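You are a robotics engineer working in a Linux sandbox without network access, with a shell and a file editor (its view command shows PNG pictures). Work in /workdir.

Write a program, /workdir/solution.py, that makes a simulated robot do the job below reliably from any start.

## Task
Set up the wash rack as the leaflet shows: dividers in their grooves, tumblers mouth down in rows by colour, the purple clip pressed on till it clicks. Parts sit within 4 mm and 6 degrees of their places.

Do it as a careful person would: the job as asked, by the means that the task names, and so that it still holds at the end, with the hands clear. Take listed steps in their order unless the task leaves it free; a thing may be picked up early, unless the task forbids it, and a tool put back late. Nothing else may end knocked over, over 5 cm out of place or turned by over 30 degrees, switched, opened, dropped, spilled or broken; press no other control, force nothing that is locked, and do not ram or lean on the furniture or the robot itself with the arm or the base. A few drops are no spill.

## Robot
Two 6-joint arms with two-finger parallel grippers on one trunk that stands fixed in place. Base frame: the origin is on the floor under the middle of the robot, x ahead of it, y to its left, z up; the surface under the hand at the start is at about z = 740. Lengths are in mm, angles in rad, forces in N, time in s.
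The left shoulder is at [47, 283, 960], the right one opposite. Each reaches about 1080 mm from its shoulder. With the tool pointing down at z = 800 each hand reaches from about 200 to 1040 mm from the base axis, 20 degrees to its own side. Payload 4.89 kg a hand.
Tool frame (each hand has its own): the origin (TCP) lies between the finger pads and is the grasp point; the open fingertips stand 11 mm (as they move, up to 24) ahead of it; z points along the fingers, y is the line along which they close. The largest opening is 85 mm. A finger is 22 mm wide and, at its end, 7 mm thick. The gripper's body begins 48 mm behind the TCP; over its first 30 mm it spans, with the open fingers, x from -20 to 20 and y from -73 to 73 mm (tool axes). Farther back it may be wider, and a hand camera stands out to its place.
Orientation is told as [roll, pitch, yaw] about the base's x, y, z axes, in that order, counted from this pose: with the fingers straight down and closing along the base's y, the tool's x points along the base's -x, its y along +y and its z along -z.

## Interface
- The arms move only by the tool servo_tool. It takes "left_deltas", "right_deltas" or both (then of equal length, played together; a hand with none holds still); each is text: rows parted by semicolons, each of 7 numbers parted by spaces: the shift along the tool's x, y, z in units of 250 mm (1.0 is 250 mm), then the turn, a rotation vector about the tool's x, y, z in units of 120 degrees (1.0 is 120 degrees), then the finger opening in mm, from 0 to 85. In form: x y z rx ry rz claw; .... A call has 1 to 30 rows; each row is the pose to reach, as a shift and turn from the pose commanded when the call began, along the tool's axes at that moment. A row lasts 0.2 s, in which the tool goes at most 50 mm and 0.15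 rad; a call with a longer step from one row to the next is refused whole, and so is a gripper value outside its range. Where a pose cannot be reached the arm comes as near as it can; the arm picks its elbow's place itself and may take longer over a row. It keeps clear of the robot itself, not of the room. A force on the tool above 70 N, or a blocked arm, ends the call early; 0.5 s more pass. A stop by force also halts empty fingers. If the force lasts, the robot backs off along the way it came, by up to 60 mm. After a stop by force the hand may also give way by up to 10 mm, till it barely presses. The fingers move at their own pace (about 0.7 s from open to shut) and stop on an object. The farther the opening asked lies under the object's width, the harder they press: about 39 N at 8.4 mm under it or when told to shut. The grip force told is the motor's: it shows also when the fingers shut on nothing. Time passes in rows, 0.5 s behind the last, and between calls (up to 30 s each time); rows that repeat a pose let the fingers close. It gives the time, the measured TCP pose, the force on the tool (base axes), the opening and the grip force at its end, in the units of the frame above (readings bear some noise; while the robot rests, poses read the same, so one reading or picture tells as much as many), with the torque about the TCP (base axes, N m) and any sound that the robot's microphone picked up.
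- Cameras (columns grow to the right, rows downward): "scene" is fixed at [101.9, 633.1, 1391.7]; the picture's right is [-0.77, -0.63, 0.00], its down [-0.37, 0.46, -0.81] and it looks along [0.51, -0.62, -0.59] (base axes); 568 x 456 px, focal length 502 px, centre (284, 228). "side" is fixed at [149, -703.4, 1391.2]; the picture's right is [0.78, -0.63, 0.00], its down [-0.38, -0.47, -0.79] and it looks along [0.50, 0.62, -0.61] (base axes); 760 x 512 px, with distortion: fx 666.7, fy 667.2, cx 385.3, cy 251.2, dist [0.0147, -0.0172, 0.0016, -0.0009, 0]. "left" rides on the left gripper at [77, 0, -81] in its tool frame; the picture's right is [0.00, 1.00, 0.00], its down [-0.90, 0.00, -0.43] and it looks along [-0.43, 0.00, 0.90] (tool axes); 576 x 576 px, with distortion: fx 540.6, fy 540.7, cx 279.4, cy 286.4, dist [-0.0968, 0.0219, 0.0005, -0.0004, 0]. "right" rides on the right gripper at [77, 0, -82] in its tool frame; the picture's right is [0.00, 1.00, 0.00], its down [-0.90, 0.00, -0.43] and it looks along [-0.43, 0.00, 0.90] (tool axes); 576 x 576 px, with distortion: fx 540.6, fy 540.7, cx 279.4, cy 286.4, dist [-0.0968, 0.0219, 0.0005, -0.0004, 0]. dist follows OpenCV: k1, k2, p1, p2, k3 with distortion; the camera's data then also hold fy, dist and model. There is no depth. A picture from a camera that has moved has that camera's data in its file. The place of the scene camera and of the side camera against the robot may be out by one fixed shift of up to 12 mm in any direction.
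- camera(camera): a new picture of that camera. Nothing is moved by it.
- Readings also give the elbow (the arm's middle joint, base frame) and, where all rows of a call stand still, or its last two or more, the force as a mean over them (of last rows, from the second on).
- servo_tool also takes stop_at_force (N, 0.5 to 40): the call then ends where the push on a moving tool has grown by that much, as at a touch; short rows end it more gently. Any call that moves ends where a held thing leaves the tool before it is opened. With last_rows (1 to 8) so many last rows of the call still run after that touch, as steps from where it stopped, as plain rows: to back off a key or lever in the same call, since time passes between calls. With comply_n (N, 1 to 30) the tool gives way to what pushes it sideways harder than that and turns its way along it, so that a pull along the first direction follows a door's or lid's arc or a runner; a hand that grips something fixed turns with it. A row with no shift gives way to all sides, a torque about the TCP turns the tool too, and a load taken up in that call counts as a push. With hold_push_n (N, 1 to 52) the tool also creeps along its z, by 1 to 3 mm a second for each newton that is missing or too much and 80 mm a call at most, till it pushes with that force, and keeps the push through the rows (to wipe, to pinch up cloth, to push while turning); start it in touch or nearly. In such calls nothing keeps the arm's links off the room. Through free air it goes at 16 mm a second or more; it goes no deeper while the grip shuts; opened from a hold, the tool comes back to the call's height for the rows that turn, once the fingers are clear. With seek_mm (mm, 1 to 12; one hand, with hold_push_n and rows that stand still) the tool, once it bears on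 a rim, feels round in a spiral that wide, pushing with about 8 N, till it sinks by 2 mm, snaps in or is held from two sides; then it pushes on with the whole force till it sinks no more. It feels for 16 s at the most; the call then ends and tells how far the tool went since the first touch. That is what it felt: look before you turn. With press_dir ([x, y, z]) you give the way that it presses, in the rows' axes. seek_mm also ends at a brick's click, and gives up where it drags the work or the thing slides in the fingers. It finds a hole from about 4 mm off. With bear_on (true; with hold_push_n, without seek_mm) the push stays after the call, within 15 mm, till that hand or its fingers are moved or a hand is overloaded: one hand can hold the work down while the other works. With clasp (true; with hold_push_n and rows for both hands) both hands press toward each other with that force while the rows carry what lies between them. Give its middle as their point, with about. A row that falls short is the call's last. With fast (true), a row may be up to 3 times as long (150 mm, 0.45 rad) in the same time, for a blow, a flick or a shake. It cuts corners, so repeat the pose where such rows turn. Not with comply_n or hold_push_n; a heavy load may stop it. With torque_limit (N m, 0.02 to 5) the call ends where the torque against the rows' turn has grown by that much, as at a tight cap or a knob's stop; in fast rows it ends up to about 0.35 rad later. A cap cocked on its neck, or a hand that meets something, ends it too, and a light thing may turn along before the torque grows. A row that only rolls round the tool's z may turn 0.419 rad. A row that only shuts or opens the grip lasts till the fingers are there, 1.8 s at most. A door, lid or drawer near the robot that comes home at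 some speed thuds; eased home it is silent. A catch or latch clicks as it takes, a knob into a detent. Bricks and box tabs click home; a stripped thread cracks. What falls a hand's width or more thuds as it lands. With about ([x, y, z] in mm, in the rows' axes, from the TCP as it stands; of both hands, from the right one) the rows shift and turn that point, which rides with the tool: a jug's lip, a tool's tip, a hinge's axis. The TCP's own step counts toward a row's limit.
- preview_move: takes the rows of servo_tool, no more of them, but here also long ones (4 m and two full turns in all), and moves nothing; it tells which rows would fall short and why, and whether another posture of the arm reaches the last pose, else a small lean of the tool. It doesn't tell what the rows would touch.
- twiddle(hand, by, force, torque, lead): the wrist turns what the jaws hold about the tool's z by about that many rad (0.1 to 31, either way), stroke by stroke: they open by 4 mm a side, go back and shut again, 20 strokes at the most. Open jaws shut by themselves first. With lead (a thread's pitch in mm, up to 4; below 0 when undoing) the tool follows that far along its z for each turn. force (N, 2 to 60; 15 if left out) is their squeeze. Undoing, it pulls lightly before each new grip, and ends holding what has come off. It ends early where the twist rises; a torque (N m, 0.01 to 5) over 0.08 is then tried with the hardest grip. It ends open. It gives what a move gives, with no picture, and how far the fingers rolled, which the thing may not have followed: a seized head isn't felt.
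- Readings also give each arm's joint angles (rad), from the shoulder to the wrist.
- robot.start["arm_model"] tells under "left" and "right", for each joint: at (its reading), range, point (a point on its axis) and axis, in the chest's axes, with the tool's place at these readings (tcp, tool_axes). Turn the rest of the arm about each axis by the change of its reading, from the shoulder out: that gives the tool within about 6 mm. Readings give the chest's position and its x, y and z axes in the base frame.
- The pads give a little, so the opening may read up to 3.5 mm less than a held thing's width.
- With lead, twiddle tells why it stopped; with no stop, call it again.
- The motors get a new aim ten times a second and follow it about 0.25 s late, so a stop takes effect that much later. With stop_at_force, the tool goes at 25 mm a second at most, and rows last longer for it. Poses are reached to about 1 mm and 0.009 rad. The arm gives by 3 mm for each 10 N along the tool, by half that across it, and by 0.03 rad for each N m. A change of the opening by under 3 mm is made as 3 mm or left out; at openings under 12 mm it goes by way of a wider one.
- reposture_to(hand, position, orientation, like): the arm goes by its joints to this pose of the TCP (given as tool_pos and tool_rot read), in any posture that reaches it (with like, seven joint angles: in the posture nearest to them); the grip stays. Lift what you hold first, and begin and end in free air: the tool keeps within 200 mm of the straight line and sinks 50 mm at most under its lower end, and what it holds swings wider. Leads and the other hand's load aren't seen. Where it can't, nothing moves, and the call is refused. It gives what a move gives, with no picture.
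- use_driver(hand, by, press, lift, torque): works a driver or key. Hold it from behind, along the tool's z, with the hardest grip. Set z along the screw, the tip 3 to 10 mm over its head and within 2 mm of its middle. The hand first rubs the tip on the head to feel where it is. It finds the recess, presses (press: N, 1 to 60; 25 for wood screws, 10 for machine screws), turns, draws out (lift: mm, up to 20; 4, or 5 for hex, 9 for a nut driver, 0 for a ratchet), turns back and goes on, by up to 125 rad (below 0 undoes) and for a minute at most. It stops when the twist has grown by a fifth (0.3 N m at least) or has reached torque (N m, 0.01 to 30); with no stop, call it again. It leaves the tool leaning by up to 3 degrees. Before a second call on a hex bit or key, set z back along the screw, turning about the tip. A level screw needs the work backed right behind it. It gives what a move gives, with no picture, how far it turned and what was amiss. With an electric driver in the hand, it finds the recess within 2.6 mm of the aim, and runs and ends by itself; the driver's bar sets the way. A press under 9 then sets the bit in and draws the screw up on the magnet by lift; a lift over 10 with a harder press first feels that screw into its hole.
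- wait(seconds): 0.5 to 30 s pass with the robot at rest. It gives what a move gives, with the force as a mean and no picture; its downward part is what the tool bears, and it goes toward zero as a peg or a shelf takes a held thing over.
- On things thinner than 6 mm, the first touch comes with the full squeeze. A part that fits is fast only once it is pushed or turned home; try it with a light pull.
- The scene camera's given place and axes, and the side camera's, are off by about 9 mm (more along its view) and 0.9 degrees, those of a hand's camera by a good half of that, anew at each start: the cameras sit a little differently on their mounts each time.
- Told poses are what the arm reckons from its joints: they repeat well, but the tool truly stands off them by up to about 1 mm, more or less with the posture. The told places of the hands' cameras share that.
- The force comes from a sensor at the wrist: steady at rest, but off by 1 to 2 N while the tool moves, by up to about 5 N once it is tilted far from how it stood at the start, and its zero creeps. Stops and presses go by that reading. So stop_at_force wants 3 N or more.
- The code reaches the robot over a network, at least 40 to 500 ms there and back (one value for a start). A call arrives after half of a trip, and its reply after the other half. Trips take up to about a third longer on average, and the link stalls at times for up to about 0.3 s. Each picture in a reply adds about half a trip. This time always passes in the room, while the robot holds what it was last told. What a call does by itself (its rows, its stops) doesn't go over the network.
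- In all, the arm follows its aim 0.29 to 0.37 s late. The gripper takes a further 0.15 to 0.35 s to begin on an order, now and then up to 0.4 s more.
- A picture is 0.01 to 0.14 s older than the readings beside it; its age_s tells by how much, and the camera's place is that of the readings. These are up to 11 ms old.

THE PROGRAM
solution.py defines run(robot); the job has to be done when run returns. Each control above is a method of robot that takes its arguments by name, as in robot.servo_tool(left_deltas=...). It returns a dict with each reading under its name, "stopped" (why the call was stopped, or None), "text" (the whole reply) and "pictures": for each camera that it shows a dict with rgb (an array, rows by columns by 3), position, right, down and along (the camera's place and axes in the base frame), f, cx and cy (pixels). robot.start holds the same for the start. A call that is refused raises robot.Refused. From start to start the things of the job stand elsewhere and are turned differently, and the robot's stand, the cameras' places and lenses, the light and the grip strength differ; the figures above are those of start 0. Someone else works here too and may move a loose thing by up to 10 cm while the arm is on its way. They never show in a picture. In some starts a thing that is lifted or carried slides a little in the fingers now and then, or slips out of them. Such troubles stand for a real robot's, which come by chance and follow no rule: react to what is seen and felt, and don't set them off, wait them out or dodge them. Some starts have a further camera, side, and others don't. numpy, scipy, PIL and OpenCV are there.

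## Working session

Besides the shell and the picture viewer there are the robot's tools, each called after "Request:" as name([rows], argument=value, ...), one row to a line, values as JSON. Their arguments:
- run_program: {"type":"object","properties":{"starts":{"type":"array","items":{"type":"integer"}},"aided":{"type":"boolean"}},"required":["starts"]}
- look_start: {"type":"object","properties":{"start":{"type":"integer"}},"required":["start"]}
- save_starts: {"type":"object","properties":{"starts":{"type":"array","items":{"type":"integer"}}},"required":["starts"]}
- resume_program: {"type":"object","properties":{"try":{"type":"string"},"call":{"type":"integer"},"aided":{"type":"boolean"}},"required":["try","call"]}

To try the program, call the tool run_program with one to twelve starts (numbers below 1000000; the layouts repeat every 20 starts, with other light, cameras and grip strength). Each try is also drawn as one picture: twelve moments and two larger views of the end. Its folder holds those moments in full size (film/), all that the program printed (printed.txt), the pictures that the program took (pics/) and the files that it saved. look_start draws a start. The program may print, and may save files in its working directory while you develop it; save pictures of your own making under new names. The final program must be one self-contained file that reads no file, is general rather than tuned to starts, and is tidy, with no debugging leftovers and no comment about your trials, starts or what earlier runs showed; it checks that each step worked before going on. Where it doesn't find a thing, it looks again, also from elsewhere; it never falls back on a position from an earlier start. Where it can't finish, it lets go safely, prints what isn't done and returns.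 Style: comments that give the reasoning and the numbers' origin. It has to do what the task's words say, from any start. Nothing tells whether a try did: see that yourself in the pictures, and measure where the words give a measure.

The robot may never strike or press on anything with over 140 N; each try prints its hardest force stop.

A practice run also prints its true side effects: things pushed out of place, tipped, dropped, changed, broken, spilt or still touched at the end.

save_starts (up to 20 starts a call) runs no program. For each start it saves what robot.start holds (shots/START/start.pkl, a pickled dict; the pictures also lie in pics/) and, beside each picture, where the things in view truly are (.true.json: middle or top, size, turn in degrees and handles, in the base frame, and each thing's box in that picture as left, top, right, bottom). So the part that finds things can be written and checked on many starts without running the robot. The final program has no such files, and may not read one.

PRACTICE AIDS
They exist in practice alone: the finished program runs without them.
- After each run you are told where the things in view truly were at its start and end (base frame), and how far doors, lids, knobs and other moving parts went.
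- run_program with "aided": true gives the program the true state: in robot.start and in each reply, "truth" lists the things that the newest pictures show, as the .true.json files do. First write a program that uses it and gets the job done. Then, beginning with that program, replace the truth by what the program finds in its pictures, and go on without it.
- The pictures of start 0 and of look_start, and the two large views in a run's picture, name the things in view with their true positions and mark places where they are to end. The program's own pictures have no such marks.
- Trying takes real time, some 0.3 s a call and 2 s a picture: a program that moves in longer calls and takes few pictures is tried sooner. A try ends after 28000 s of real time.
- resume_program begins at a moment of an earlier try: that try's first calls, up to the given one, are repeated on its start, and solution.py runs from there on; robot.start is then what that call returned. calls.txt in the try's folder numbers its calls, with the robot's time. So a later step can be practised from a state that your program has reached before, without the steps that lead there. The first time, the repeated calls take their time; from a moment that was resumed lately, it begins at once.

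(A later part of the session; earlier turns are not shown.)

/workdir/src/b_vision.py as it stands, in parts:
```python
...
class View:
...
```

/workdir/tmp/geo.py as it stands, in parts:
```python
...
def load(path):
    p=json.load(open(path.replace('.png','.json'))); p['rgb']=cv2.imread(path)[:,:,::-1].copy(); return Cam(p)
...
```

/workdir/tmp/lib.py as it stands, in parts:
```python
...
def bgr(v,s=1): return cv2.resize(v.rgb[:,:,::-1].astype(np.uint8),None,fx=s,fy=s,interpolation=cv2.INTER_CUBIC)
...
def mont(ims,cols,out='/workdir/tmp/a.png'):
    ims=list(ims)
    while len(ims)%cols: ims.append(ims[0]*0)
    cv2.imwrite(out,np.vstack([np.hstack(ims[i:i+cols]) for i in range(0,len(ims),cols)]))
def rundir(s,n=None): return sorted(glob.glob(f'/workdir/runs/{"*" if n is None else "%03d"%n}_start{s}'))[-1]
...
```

```bash
cd /workdir; cat src/b_vision.py
```

```text
def sample(image, uv):
    uv = np.asarray(uv, np.float32)
    flat = uv.reshape(-1, 2)
    rows = -(-len(flat) // 1000)
    grid = np.resize(flat, (rows, 1000, 2))
    out = cv2.remap(image, grid[..., 0], grid[..., 1], cv2.INTER_LINEAR, borderMode=cv2.BORDER_REPLICATE)
    return out.reshape(rows * 1000, -1)[:len(flat)].reshape(uv.shape[:-1] + image.shape[2:])


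def log_chroma(rgb):
    log = np.log(cv2.GaussianBlur(rgb, (0, 0), 0.8) + 6)
    return np.dstack([log[..., 0] - log[..., 1], log[..., 2] - log[..., 1]])


def box(x0, x1, y0, y1, z0, z1):
    return np.array(list(itertools.product((x0, x1), (y0, y1), (z0, z1))), float)


def tip_reach(gap):
    """How far the fingertips stand ahead of the TCP: 11 mm open, 24 mm shut, on the arc of the links."""
    return float(np.interp(gap, [0, 20, 40, 55, 70, 85], [24.2, 24.0, 22.3, 19.8, 16.2, 11.0]))


class View:
    def __init__(self, picture, neutral=None, fix=np.zeros(6), gap=None):
        self.rgb = picture["rgb"].astype(np.float32)
        self.size = np.array(self.rgb.shape[1::-1])
        axes = np.array([picture["right"], picture["down"], picture["along"]], float).T
        self.told = Pose(picture["position"], Rotation.from_matrix(axes).as_matrix())
        self.f = np.array([picture["f"], picture.get("fy") or picture["f"]], float)
        self.centre = np.array([picture["cx"], picture["cy"]], float)
        self.dist = np.zeros(5) if picture.get("dist") is None else np.array(picture["dist"], float)
        chroma = log_chroma(self.rgb)
        self.neutral = np.median(chroma, axis=(0, 1)) if neutral is None else neutral
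        self.chroma = chroma - self.neutral.astype(np.float32)
        hue = np.degrees(np.arctan2(self.chroma[..., 1], self.chroma[..., 0]))
        strength = np.linalg.norm(self.chroma, axis=2)
        self.gap = gap
        self.correct(fix)
        self.masks = {name: cv2.medianBlur(((hue > lo) & (hue < hi) & (strength > least)).astype(np.uint8), 3)
                      .astype(np.float32) for name, (lo, hi, least) in HUES.items()}
        self.coloured = cv2.dilate(cv2.morphologyEx(sum(self.masks.values()), cv2.MORPH_OPEN, np.ones((3, 3))),
                                   np.ones((7, 7)))

    def correct(self, fix):
        """Applies the camera's mounting error, and blanks out the fingers as they appear from there."""
        self.pose = self.told.nudged(fix)
        self.tool = self.told * MOUNT.inv()
        self.fingers = np.zeros(self.rgb.shape[:2], np.float32)
        if self.gap is not None:
            inner, tip = self.gap / 2, tip_reach(self.gap)
            for side, part in itertools.product((-1, 1), (box(-11.5, 11.5, inner - 0.5, inner + 9, tip - 40, tip + 0.5),
                                                          box(-11.5, 11.5, inner, inner + 14, tip - 40, tip - 6),
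                                                          box(-20, 20, inner, inner + 32, tip - 60, tip - 38))):
                uv = self.project(self.tool(part * [1, side, 1]))
                cv2.fillConvexPoly(self.fingers, cv2.convexHull(np.round(uv).astype(np.int32)), 1)

    def pixels(self, local):
        xy = local[..., :2] / np.maximum(local[..., 2:], 1.0)
        x, y = xy[..., 0], xy[..., 1]
        k1, k2, p1, p2, k3 = self.dist
        r2 = np.minimum(x * x + y * y, 1.5)
        gain = 1 + r2 * (k1 + r2 * (k2 + r2 * k3))
        return np.stack([x * gain + 2 * p1 * x * y + p2 * (r2 + 2 * x * x),
                         y * gain + p1 * (r2 + 2 * y * y) + 2 * p2 * x * y], -1) * self.f + self.centre

    def project(self, points):
        return self.pixels((np.asarray(points, float) - self.pose.p) @ self.pose.R)

    def rays(self, uv):
        seen = (np.asarray(uv, float).reshape(-1, 2) - self.centre) / self.f
        xy = cv2.undistortPoints(seen[:, None], np.eye(3), self.dist)[:, 0]
        return np.c_[xy, np.ones(len(xy))] @ self.pose.R.T

    def on_level(self, uv, z):
        rays = self.rays(uv)
        return self.pose.p + rays * ((z - self.pose.p[2]) / np.minimum(rays[:, 2:], -1e-3))

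    def shows(self, uv, margin=3):
        return ((uv > margin) & (uv < self.size - 1 - margin)).all(-1) & (sample(self.fingers, uv) < 0.01)

    def normals(self, points, along):
        step = self.project(points + along) - self.project(points)
        return np.c_[step[:, 1], -step[:, 0]] / np.linalg.norm(step, axis=1, keepdims=True).clip(1e-9)

    def strongest_edge(self, uv, normal, reach):
        """Offset along each normal of the strongest step within reach, and whether there is a clear one."""
        steps = np.arange(-reach - 1, reach + 1.01, 0.5)
        profile = sample(self.rgb, uv[:, None] + normal[:, None] * steps[:, None])
        slope = np.linalg.norm(profile[:, 3:] - profile[:, :-3], axis=2)
        slope = slope[:, 1:] + slope[:, :-1]
        best = slope.argmax(1)
        at = best.clip(1, slope.shape[1] - 2)
        a, b, c = (slope[np.arange(len(uv)), at + k] for k in (-1, 0, 1))
        offset = steps[at + 2] + 0.25 * (c - a) / np.maximum(2 * b - a - c, 1e-3)
        return offset, (best == at) & (b > 16)


def rack_edges(rack, view, with_floor):
    """Points on those edges of the rack (its own frame) that the camera sees against something farther off."""
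    eye = rack.inv()(view.pose.p)
    points, along, on_rim = [], [], []
    for axis, side in itertools.product((0, 1), (-1, 1)):
        out, run = np.eye(3)[axis] * side, np.eye(3)[1 - axis]
        groups = []
        spread = np.linspace(-98, 98, 50)[:, None] * run + RACK_HEIGHT * EZ
        if eye @ out < RACK_HALF:
            groups.append((spread + RACK_HALF * out, True))
        if eye @ out > RACK_HALF - RACK_WALL:
            groups.append((spread + (RACK_HALF - RACK_WALL) * out, True))
        if with_floor:
            holes = (np.arange(-6, 6) + 0.5) * GRID_PITCH
            a, b = np.meshgrid(holes + GRID_HOLE / 2, np.r_[holes - 2, holes + 2])
            floor = a.reshape(-1, 1) * out + b.reshape(-1, 1) * run + RACK_FLOOR * EZ
            at_rim = floor + (eye - floor) * (RACK_HEIGHT - RACK_FLOOR) / (eye[2] - RACK_FLOOR)
            groups.append((floor[(floor @ out < eye @ out) & (np.abs(at_rim[:, :2]).max(1) < 98)], False))
        for group, rim in groups:
            points.append(group)
            along.append(np.tile(run, (len(group), 1)))
            on_rim.append(np.full(len(group), rim))
    return np.vstack(points), np.vstack(along), np.concatenate(on_rim)


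def match_rack(rack, view, reach_mm, with_floor):
    points, along, on_rim = rack_edges(rack, view, with_floor)
    uv = view.project(rack(points))
    free = view.shows(uv, 6) & (sample(view.coloured, uv) < 0.01)
    points, along, on_rim, uv = points[free], along[free], on_rim[free], uv[free]
    if not len(uv):
        return points, uv, uv, on_rim, 0
    normal = view.normals(rack(points), along @ rack.R.T)
    reach = max(2, round(reach_mm * view.f[0] / np.linalg.norm(rack(RACK_HEIGHT * EZ) - view.pose.p)))
    offset, clear = view.strongest_edge(uv, normal, reach)
    return points[clear], (uv + normal * offset[:, None])[clear], normal[clear], on_rim[clear], on_rim.sum()


def solve(residual, spreads, scale=0.4, worth=1.0, start=None):
    """Robust Gauss-Newton from zero; each unknown is expected within its spread, and is fixed where that is 0."""
    spreads = np.asarray(spreads, float)
    free = np.flatnonzero(spreads)
    x = np.zeros(len(spreads)) if start is None else np.array(start, float)
    for _ in range(3):
        r = residual(x)
        jac = np.array([(residual(x + 0.01 * np.eye(len(x))[k]) - r) / 0.01 for k in free]).T
        step = np.zeros(len(free))
        for width in np.array([16, 8, 4, 2, 1, 1, 1]) * scale:
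            weight = worth / (1 + ((r + jac @ step) / width) ** 2)
            prior = 1 / spreads[free] ** 2
            step = -np.linalg.solve((jac.T * weight) @ jac + np.diag(prior), (jac.T * weight) @ r + prior * x[free])
        x[free] += step
    return x


def fit_rack(rack, views, reaches=(4, 2.5, 1.5), height_free=False):
    """The rack's pose that puts its edges on the pictures', and the share of the visible rim that agrees."""
    for k, reach in enumerate(reaches):
        matches = [match_rack(rack, view, reach, reach < 3) for view in views]

        def residual(x):
            moved = rack.nudged(x)
            return np.concatenate([((view.project(moved(m[0])) - m[1]) * m[2]).sum(1)
                                   for view, m in zip(views, matches)])
        on_rim = np.concatenate([m[3] for m in matches])
        if on_rim.sum() < 20:
            return rack, 0.0
        x = solve(residual, [10, 10, 10 * height_free, 0, 0, 50])
        agree = (np.abs(residual(x))[on_rim] < 1.2).sum() / sum(m[4] for m in matches)
        rack = rack.nudged(x)
    return rack, agree


def rack_candidates(view, table, around, radius, yaws=np.radians(np.arange(0, 90, 1.5)), count=4):
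    """Squares of the rim's size that the picture shows at the rim's height, the best first."""
    cell = 1.5
    ticks = np.arange(-radius - RACK_HALF - 10, radius + RACK_HALF + 10, cell)
    outer, inner = round(RACK_HALF / cell), round((RACK_HALF - RACK_WALL) / cell)
    middle = (outer + inner) // 2
    log = np.log(cv2.GaussianBlur(view.rgb, (0, 0), 0.7).mean(2) + 10)
    beige = np.clip(view.chroma @ np.float32([0.5, -0.87]), 0, 0.25) * (view.coloured < 0.5)
    image = np.dstack([log, beige.astype(np.float32)])
    found = []
    for yaw in yaws:
        frame = Pose([around[0], around[1], table], turn(EZ, yaw))
        corners = np.linspace(0, len(ticks) - 1, 33) * cell + ticks[0]
        coarse = view.project(frame(np.dstack(np.meshgrid(corners, corners) + (np.full((33, 33), RACK_HEIGHT),))))
        at = np.linspace(0, 32, len(ticks), dtype=np.float32)
        uv = cv2.remap(coarse.astype(np.float32), *np.meshgrid(at, at), cv2.INTER_LINEAR)
        flat = cv2.remap(image, uv, None, cv2.INTER_LINEAR)
        seen = 1 - cv2.remap(view.fingers, uv, None, cv2.INTER_LINEAR, borderValue=1)
        score = 0
        for axis in (0, 1):
            line = (1, 2 * inner) if axis == 1 else (2 * inner, 1)
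            step = np.abs(np.roll(flat, 1, axis) - np.roll(flat, -1, axis))
            edge = cv2.blur(np.minimum(step[..., 0] / 0.25 + step[..., 1] / 0.15, 1) * seen, line)
            tint = cv2.blur(flat[..., 1] * seen, line) / 0.2
            for side in (-1, 1):
                wall = (np.roll(edge, side * outer, axis) + np.roll(edge, side * inner, axis)
                        + np.roll(tint, side * middle, axis) - np.roll(tint, side * (outer + 4), axis))
                score = score + np.sqrt(np.maximum(wall, 0))
        score = score[outer + 4:-outer - 4, outer + 4:-outer - 4]
        row, col = np.unravel_index(score.argmax(), score.shape)
        found.append((score.max(), Pose(frame([ticks[col + outer + 4], ticks[row + outer + 4], 0]), frame.R)))
    return [pose for _, pose in sorted(found, key=lambda item: -item[0])[:count]]


def find_rack(view, table, around, radius, height_free=False):
    fits = [fit_rack(pose, [view], (3, 2, 1.5, 1.2), height_free) for pose in rack_candidates(view, table, around, radius)]
    return max(fits, key=lambda fit: fit[1])


def facing_like(rack, known):
    """The rack's rim looks the same every quarter turn: takes the turn nearest to a known pose."""
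    return min((rack * Pose(R=turn(EZ, k * np.pi / 2)) for k in range(4)), key=lambda pose: pose.gap_to(known)[1])


def match_fingers(views):
    """Finds four edges of each open finger; gives their misfit as a function of the camera's mounting error."""
    edges = [((-11, 42.7, -12), (-11, 42.7, 5)), ((-6, 42.8, 11), (6, 42.8, 11)),
             ((9.7, 44, 9.7), (9.7, 48.5, 9.7)), ((11, 44.1, -12), (11, 44.1, 5))]
    points = np.vstack([np.linspace(a, b, 10) * [1, side, 1] for side in (-1, 1) for a, b in edges])
    along = np.repeat([unit(np.subtract(b, a)) * [1, side, 1] for side in (-1, 1) for a, b in edges], 10, 0)
    view = copy.copy(views[0])
    view.rgb, view.pose = np.mean([each.rgb for each in views], 0), MOUNT
    normal, found = view.normals(points, along), view.project(points)
    log = np.log(view.rgb.mean(2) + 10)
    shifts = np.dstack(np.meshgrid(*[np.arange(-70.0, 71)] * 2)).reshape(-1, 1, 2)
    for finger in (slice(0, 40), slice(40, 80)):
        outline, across = found[finger][:30], normal[finger][:30]
        outward = 1.5 * across * np.sign(((outline - found[finger].mean(0)) * across).sum(1, keepdims=True))
        contrast = sample(log, outline + shifts + outward) - sample(log, outline + shifts - outward)
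        found[finger] += shifts[np.minimum(contrast, 0.4).mean(1).argmax()]
    clear = np.ones(len(points), bool)

    def misfit(fix):
        return ((view.pixels(MOUNT.nudged(fix).inv()(points)) - found) * normal).sum(1)[clear]
    fix = solve(misfit, MOUNT_SPREAD, 3, 0.5)
    for reach in (4, 2):
        view.pose = MOUNT.nudged(fix)
        offset, clear = view.strongest_edge(view.project(points), normal, reach)
        found = view.project(points) + normal * offset[:, None]
        fix = solve(misfit, MOUNT_SPREAD, 0.4, 0.5, fix)
    return fix, misfit


def calibrate(views, rack):
    """Mounting error of a hand camera and the rack's pose, from views of the rack at several yaws."""
    fix, finger_misfit = match_fingers(views)
    matches = []
    for view in views:
        view.correct(fix)
        own, agree = find_rack(view, rack.p[2], rack.p, 20, True)
        if agree > 0.45:
            matches.append((view, match_rack(facing_like(own, rack), view, 1.5, True)))
    if len(matches) < 3:
        return None
    for scale in (1.5, 0.6, 0.4):
        def misfit(x):
            moved = rack.nudged(x[6:])
            return np.concatenate([finger_misfit(x[:6])] + [
                ((view.pixels((view.told.nudged(x[:6]).inv() * moved)(m[0])) - m[1]) * m[2]).sum(1) for view, m in matches])
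        worth = np.concatenate([np.full(len(finger_misfit(fix)), 0.5)] + [np.where(m[3], 0.2, 0.1) for _, m in matches])
        x = solve(misfit, np.r_[MOUNT_SPREAD, 30, 30, 30, 0, 0, 100], scale, worth, np.r_[fix, np.zeros(6)])
        error = np.median(np.abs(misfit(x)))
        fix, rack = x[:6], rack.nudged(x[6:])
        for view in views:
            view.correct(fix)
        matches = [(view, match_rack(rack, view, 1.5, True)) for view in views]
    return (fix, rack, error) if error < 0.6 else None


def nub_scores(rack, views):
    """For each of the four walls, how much paler the places of the two nubs are than the rim beside them."""
    scores = np.zeros(4)
    for k, view in itertools.product(range(4), views):
        wall = rack * Pose(R=turn(EZ, k * np.pi / 2))
        for side in (-1, 1):
            mid = RACK_HALF - RACK_WALL / 2
            uv = view.project(wall([[mid, side * (NUB + 1), RACK_HEIGHT + 4], [mid, side * (NUB + 22), RACK_HEIGHT],
                                    [mid, side * 4, RACK_HEIGHT]]))
            if view.shows(uv).all():
                beige = sample(view.chroma, uv) @ [0.5, -0.87]
                light = np.log(sample(view.rgb, uv).mean(1) + 6)
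                scores[k] += beige[1:].mean() - beige[0] + 0.5 * (light[0] - light[1:].mean())
    return scores


def outline(solid, pose, view, spacing=2.5):
    """Points (in the solid's frame) along the outline of a convex solid as the camera sees it, with outward normals."""
    local = view.pose.inv()(pose(solid))
    ring = solid[cv2.convexHull((local[:, :2] / local[:, 2:].clip(5)).astype(np.float32) * 1000, returnPoints=False)[:, 0]]
    points, along = [], []
    for a, b in zip(ring, np.roll(ring, -1, 0)):
        length = np.linalg.norm(b - a)
        count = max(1, int(length / spacing))
        points.append(a + np.outer((np.arange(count) + 0.5) / count, b - a))
        along.append(np.tile((b - a) / length, (count, 1)))
    points, along = np.vstack(points), np.vstack(along)
    return points, view.normals(pose(points), 0.1 * along @ pose.R.T)


def match_outline(solid, colour, pose, view, reach_mm, keep=None):
    """Where the colour ends next to each outline point; also how many of the points are in sight."""
    points, normal = outline(solid, pose, view)
    uv = view.project(pose(points))
    free = view.shows(uv, 5) & view.shows(uv + 4 * normal, 2)
    if keep is not None:
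        free &= keep(points)
    points, normal, uv = points[free], normal[free], uv[free]
    if not len(uv):
        return points, uv, normal, 0
    reach = max(3, round(reach_mm * view.f[0] / np.linalg.norm(pose.p - view.pose.p)))
    steps = np.arange(-reach - 2, reach + 3)
    line = uv[:, None] + normal[:, None] * steps[:, None]
    inside = sample(view.masks[colour], line) > 0.5
    ends = inside[:, :-3] & inside[:, 1:-2] & ~inside[:, 2:-1] & ~inside[:, 3:] & view.shows(line[:, 3:], 1)
    nearest = np.where(ends, np.abs(steps[1:-2] + 0.5), np.inf).argmin(1)
    rough = uv + normal * (steps[1:-2][nearest, None] + 0.5)
    offset, clear = view.strongest_edge(rough, normal, 3)
    good = ends.any(1) & clear
    return points[good], (rough + normal * offset[:, None])[good], normal[good], len(uv)


def fit_solid(solid, colour, pose, views, spreads, reaches=(8, 4, 2), keep=None):
    """Fits a convex solid's outline to its colour; gives the pose and the share of the outline that agrees."""
    agree = 0.0
    for reach in reaches:
        matches = [match_outline(solid, colour, pose, view, reach, keep) for view in views]
        if sum(len(m[0]) for m in matches) < 10:
            return pose, 0.0

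        def residual(x):
            moved = pose.nudged(x)
            return np.concatenate([((view.project(moved(m[0])) - m[1]) * m[2]).sum(1) for view, m in zip(views, matches)])
        x = solve(residual, spreads, 0.7)
        agree = (np.abs(residual(x)) < 1.8).sum() / sum(m[3] for m in matches)
        pose = pose.nudged(x)
    return pose, agree


def cone(profile):
    angles = np.linspace(0, 2 * np.pi, 48, endpoint=False)
    return np.array([(r * np.cos(a), r * np.sin(a), z) for z, r in profile for a in angles])


def standing_tumblers(view, colour, level):
    """Tumblers standing on a level: places where the whole outline is filled with the colour, fitted to its edge."""
    rows, cols = np.nonzero(cv2.erode(view.masks[colour], np.ones((9, 9)))[::4, ::4])
    if not len(rows):
        return []
    places = view.on_level(4.0 * np.c_[cols, rows], level + TUMBLER_HEIGHT - 5)
    places = np.unique(np.round(places[np.linalg.norm(places - view.pose.p, axis=1) < 900] / 3) * 3, axis=0)
    places[:, 2] = level
    probe = cone([(3, MOUTH_RADIUS - 3), (TUMBLER_HEIGHT - 3, FOOT_RADIUS - 2)])[::3]
    uv = view.project(places[:, None] + probe)
    seen = view.shows(uv)
    own = sample(view.masks[colour], uv) * seen
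    hidden = np.maximum(~seen, sample(view.coloured, uv)) * (1 - own)
    hidden[:, len(probe) // 2:] *= 0.5
    score = (own + 0.7 * hidden).mean(1)
    found = []
    while len(score) and score.max() > 0.8:
        place = places[score > score.max() - 0.01]
        place = place[np.linalg.norm(place - place[0], axis=1) < 12].mean(0)
        pose, agree = fit_solid(TUMBLER, colour, Pose(place), [view], [10, 10, 0, 0, 0, 0])
        score[np.linalg.norm(places - place, axis=1) < 20] = 0
        if agree > 0.45:
            found.append((agree, pose))
    kept = []
    for agree, pose in sorted(found, key=lambda item: -item[0]):
        if all(np.linalg.norm(pose.p - other.p) > 45 for other, _ in kept):
            kept.append((pose, agree))
    return kept


TUMBLER_HEIGHT, MOUTH_RADIUS, FOOT_RADIUS = 87.0, 28.7, 21.7
TUMBLER = cone([(0, MOUTH_RADIUS), (TUMBLER_HEIGHT, FOOT_RADIUS)])
```

```bash
cd /workdir; cat tmp/hook.py tmp/lib.py tmp/x1.py tmp/t5.py
```

```text
import pickle, traceback
np.set_printoptions(precision=2, suppress=True, linewidth=170)
_run = run
LOG = []
class _Spy:
    def __init__(s, robot):
        s._r = robot; s.start = robot.start; s.Refused = robot.Refused; s.n = 0; s.last = {k: v for k, v in robot.start.items() if k not in ('pictures', 'arm_model')}; s.f = open('trace.txt', 'w'); s.k = 0
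    def __getattr__(s, name):
        def call(**kw):
            r = getattr(s._r, name)(**kw); s.n += 1
            if name == 'camera':
                p = dict(r['pictures'][kw['camera']]); p['rgb'] = cv2.imencode('.png', p['rgb'])[1]
                LOG.append((s.last, p, kw['camera'], s.n)); print(s.n, 'PIC', len(LOG) - 1, kw['camera'], file=s.f)
            elif 'time_s' in r:
                s.last = r; h = 'left' if 'left_deltas' in kw else 'right'
                extra = [l for l in r['text'].split('\n') if not l.startswith(('left_', 'right_', 'time_s', 'chest', 'left joints', 'right joints'))]
                print(s.n, r['time_s'], name[:5], h[0], r[h + '_tool_pos'], r[h + '_tool_rot'], 'F', r[h + '_force'], 'gap', r[h + '_finger_gap'], r[h + '_grasp_force'], {k: v for k, v in kw.items() if 'deltas' not in k} or '', extra or '', file=s.f)
            return r
        return call
def run(robot):
    spy = _Spy(robot)
    global dbg
    def dbg(*a): print('   #', *a, file=spy.f)
    try: _run(spy)
    except Exception: print(traceback.format_exc()[-900:]); print(traceback.format_exc(), file=spy.f)
    spy.f.close(); pickle.dump(LOG, open('log.pkl', 'wb'))
import glob,pickle,time,sys,os,json
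for _f in sorted(glob.glob('/workdir/src/*.py')): exec(compile(open(_f).read(),_f,'exec'))
np.set_printoptions(precision=2,suppress=True,linewidth=170)
def yawof(P): return np.degrees(np.arctan2(P.R[1,0],P.R[0,0]))
def bgr(v,s=1): return cv2.resize(v.rgb[:,:,::-1].astype(np.uint8),None,fx=s,fy=s,interpolation=cv2.INTER_CUBIC)
def dots(im,uv,s=1,c=(0,0,255)):
    for u in uv:
        if abs(u).max()<5000: cv2.circle(im,tuple(np.round(((u+.5)*s-.5)*16).astype(int)),8,c,-1,shift=4)
def mont(ims,cols,out='/workdir/tmp/a.png'):
    ims=list(ims)
    while len(ims)%cols: ims.append(ims[0]*0)
    cv2.imwrite(out,np.vstack([np.hstack(ims[i:i+cols]) for i in range(0,len(ims),cols)]))
def rundir(s,n=None): return sorted(glob.glob(f'/workdir/runs/{"*" if n is None else "%03d"%n}_start{s}'))[-1]
def getlog(s,n=None):
    L=pickle.load(open(rundir(s,n)+'/log.pkl','rb'))
    for e in L: e[1]['rgb']=cv2.imdecode(e[1]['rgb'],1)
    return L
def toolof(e): return Pose(e[0][e[2]+'_tool_pos'],Rotation.from_euler('xyz',e[0][e[2]+'_tool_rot']).as_matrix()@DOWN)
def run(robot):
    L,R=Arm(robot,'left'),Arm(robot,'right')
    R.move(Pose((480,-450,1150),DOWN)); L.move(Pose((580,60,1150),DOWN))
    r,q=find_rack(L.look(),740,(700,60),220,True)
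    L.move(L.viewpoint(r(30*EZ),400,0)); r,q=find_rack(L.look(),740,r.p,80,True); print(r.p,q)
    for A in (L,R):
        h=A.heading_to(r.p)
        for d,y in ((350,0),(330,1.4),(230,2.3),(210,.7),(210,-.7),(330,-1.4),(330,-2.4),(420,0)):
            P=A.viewpoint(r(30*EZ),d,h+y)
            if P is None: print('none',A.name,d,y); continue
            A.move(P); A.look(); dbg(A.posture(A.pose)[:3],A.reply[A.name+'_joint angles'])
        if A is L: L.move(Pose((450,520,1100),DOWN))
    for y in (-.8,.8):
        R.move(R.viewpoint(r.p+[-30,-290,40],380,y)); R.look()
from lib import *
out={}
for s in [0,2,3,5,6,9,10,13,15,16]:
    L=getlog(s,9); v=View(L[1][1],gap=85); v.correct(match_fingers([v])[0]); r0,q=find_rack(v,738,(700,20),200,True); print(s,r0.p,round(q,2))
    for h,ids in (('left',range(2,10)),('right',range(10,18))):
        vs=[View(L[i][1],gap=85) for i in ids]
        for sub in (range(8),(0,1,5,3)):
            t=time.time(); c=calibrate([vs[k] for k in sub],r0)
            if c is None: print('   fail'); continue
            f,r,e=c; print('  ',h[0],r.p,round(yawof(r),2),f,round(e,2),round(time.time()-t,1),end='')
            if len(sub)==8: out[s,h]=(f,r.p,r.R)
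        for v,i in zip(vs,ids): v.told=toolof(L[i])*MOUNT
        f,r,e=calibrate(vs,r0); print('  reading:',round(e,2))
pickle.dump(out,open('cal.pkl','wb'))
```

View /workdir/start0/pics/000_side.png

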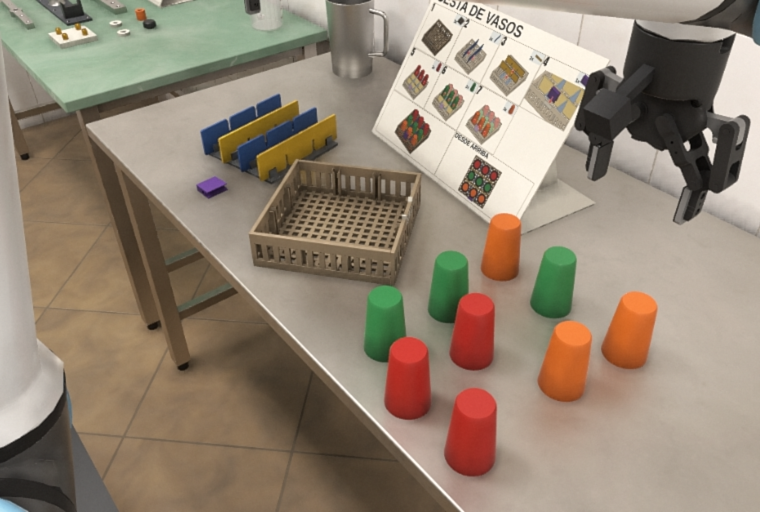

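```bash
cd /workdir/tmp; cat > s3.py <<'E'
from lib import *
ims=[]
for s in (0,6,11,2):
    V=pickle.load(open(rundir(s,7 if s<10 else 8)+'/views.pkl','rb'))
    ims+= [bgr(View(v[1]),.75) for v in (V[1],V[2],V[0])]
mont(ims,3)
E
python s3.py; ls ../runs/009_start0; python -c "
import pickle
d=pickle.load(open('/workdir/shots/0/start.pkl','rb')); print(d.keys()); print(d['text'][:1500] if 'text' in d else '')"
```

```text
calls.txt
film
film.png
log.pkl
pics
printed.txt
solution.py
trace.txt
dict_keys(['stopped', 'text', 'time_s', 'left_tool_pos', 'left_tool_rot', 'left_force', 'left_ft_torque', 'left_finger_gap', 'left_grasp_force', 'left_joint angles', 'left_elbow', 'right_tool_pos', 'right_tool_rot', 'right_force', 'right_ft_torque', 'right_finger_gap', 'right_grasp_force', 'right_joint angles', 'right_elbow', 'chest position', 'chest axes', 'pictures', 'arm_model'])
time_s: 0.0
left_tool_pos: [608.9, 233.1, 1064.6]
left_tool_rot: [0.0, 0.0, 0.0]
left_force: [0.0, 0.0, 0.0]
left_ft_torque: [0.0, 0.0, 0.0]
left_finger_gap: 85.0
left_grasp_force: 0.1
left_joint angles: [0.094, 0.185, 0.0, 1.567, 1.754, 1.571, 0.094]
left_elbow: [136.9, 406.0, 1378.1]
right_tool_pos: [647.7, -442.4, 1049.3]
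right_tool_rot: [0.0, 0.0, -0.002]
right_force: [0.0, 0.0, 0.0]
right_ft_torque: [0.0, 0.0, 0.0]
right_finger_gap: 85.0
right_grasp_force: 0.1
right_joint angles: [-0.269, 0.213, 0.0, 1.574, 1.787, 1.571, -0.267]
right_elbow: [149.1, -437.0, 1375.0]
chest position: [-0.0, 0.0, 960.0]
chest axes: [[1.0, 0.0, 0.0], [0.0, 1.0, 0.0], [0.0, 0.0, 1.0]]
```

View /workdir/tmp/a.png

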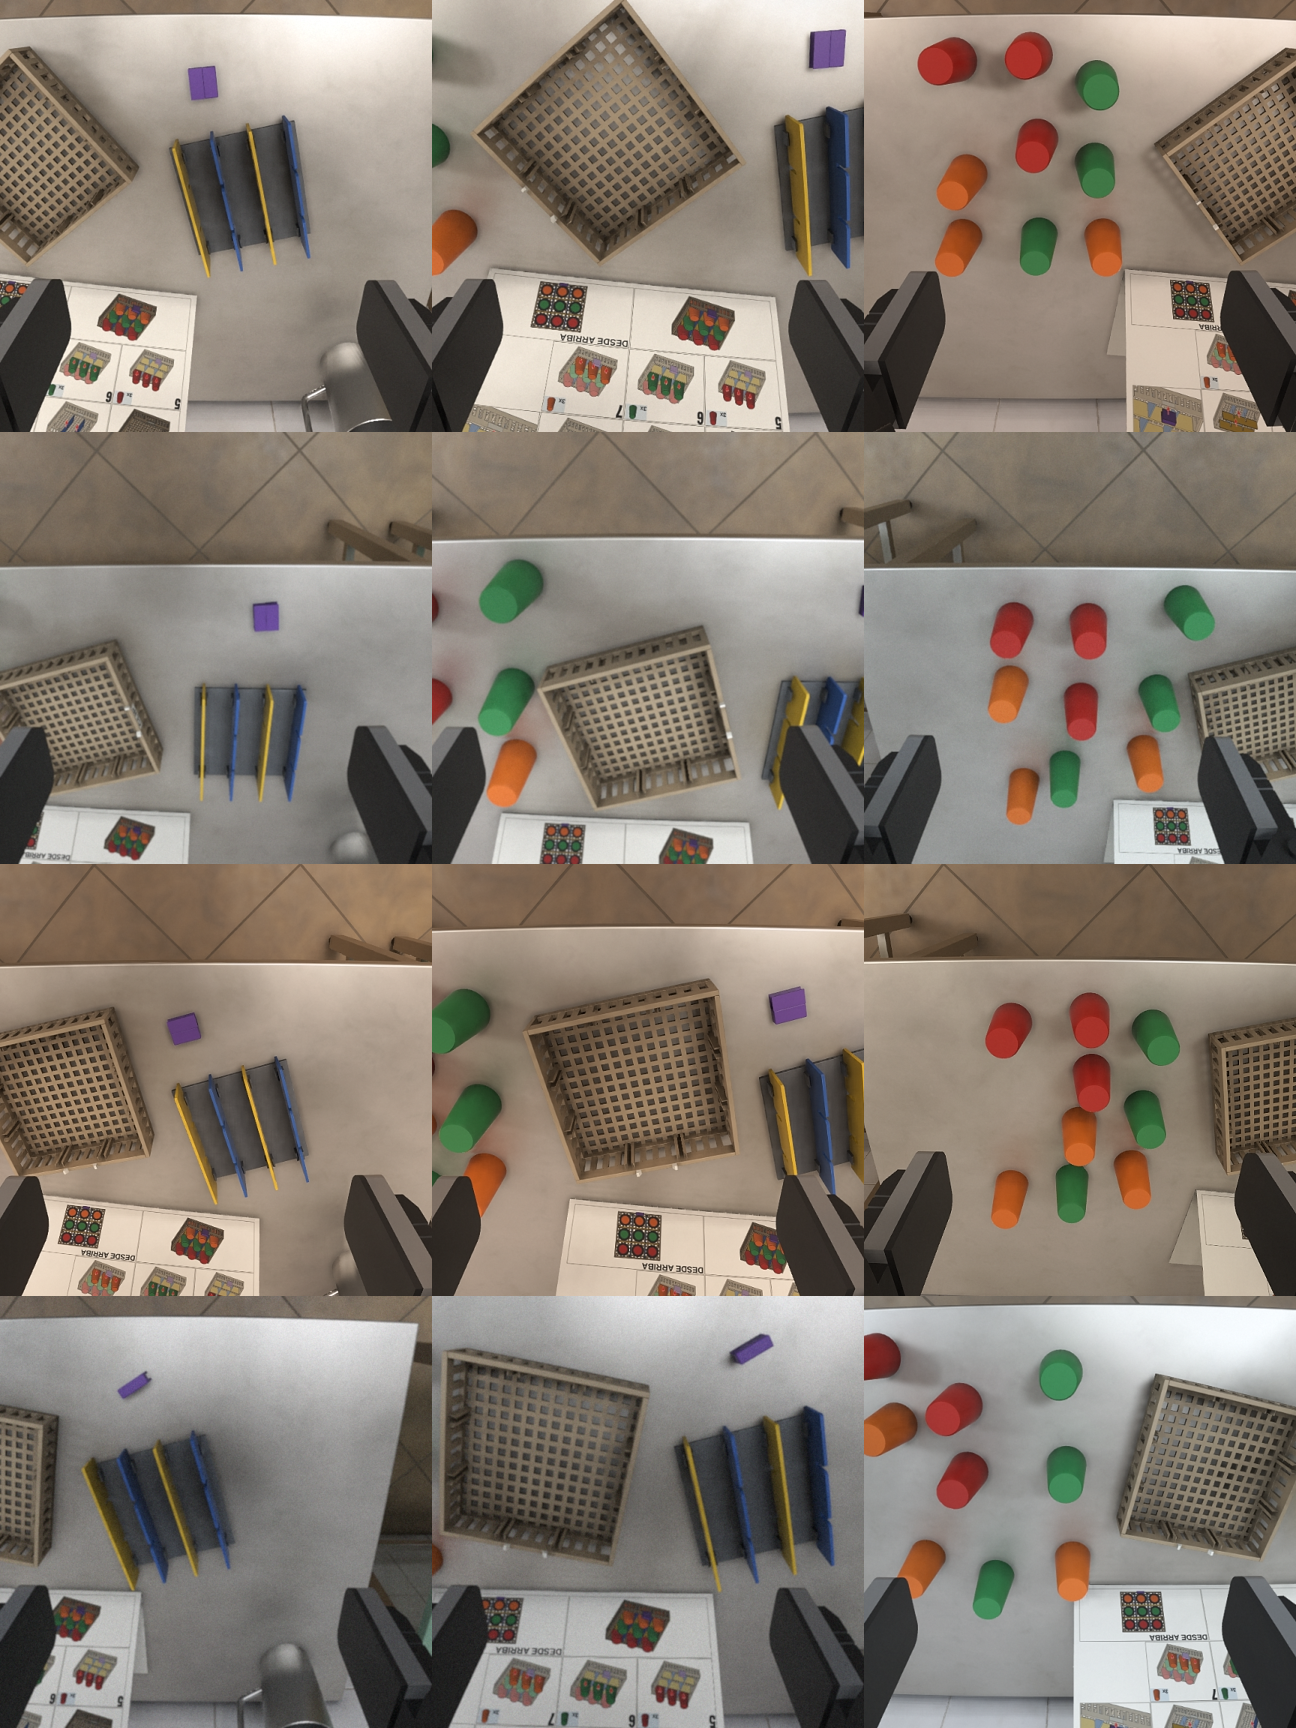

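```bash
cd /workdir/tmp; cat > s4.py <<'E'
from lib import *
V=pickle.load(open(rundir(0,5)+'/views.pkl','rb'))
ims=[]
for i in range(14,22):
    v=View(V[i][1]); print(i,v.told.p,v.told.R[:,2])
    if i<19:
        r,c=np.nonzero(v.masks['purple']); r0,c0=int(np.median(r)),int(np.median(c))
        im=cv2.copyMakeBorder(bgr(v),150,150,150,150,0)[r0+30:r0+270,c0+30:c0+270]
        ims.append(cv2.resize(im,(384,384),interpolation=cv2.INTER_CUBIC))
    else: ims.append(cv2.resize(bgr(v),(384,384)))
mont(ims,4)
E
python s4.py
```

```text
14 [439.3 261.6 948.5] [ 0.43 -0.   -0.9 ]
15 [461.9 263.  903.6] [ 0.43 -0.   -0.9 ]
16 [533.7 135.2 863.7] [ 0.    0.75 -0.67]
17 [396.5 262.  850.1] [ 0.81  0.   -0.59]
18 [534.9 335.2 903.1] [-0.01 -0.43 -0.9 ]
19 [ 540.6  299.4 1067.5] [ 0.42  0.09 -0.9 ]
20 [722.1 131.3 990.4] [-0.15  0.66 -0.73]
21 [635.7 529.2 989.5] [ 0.14 -0.66 -0.73]
```

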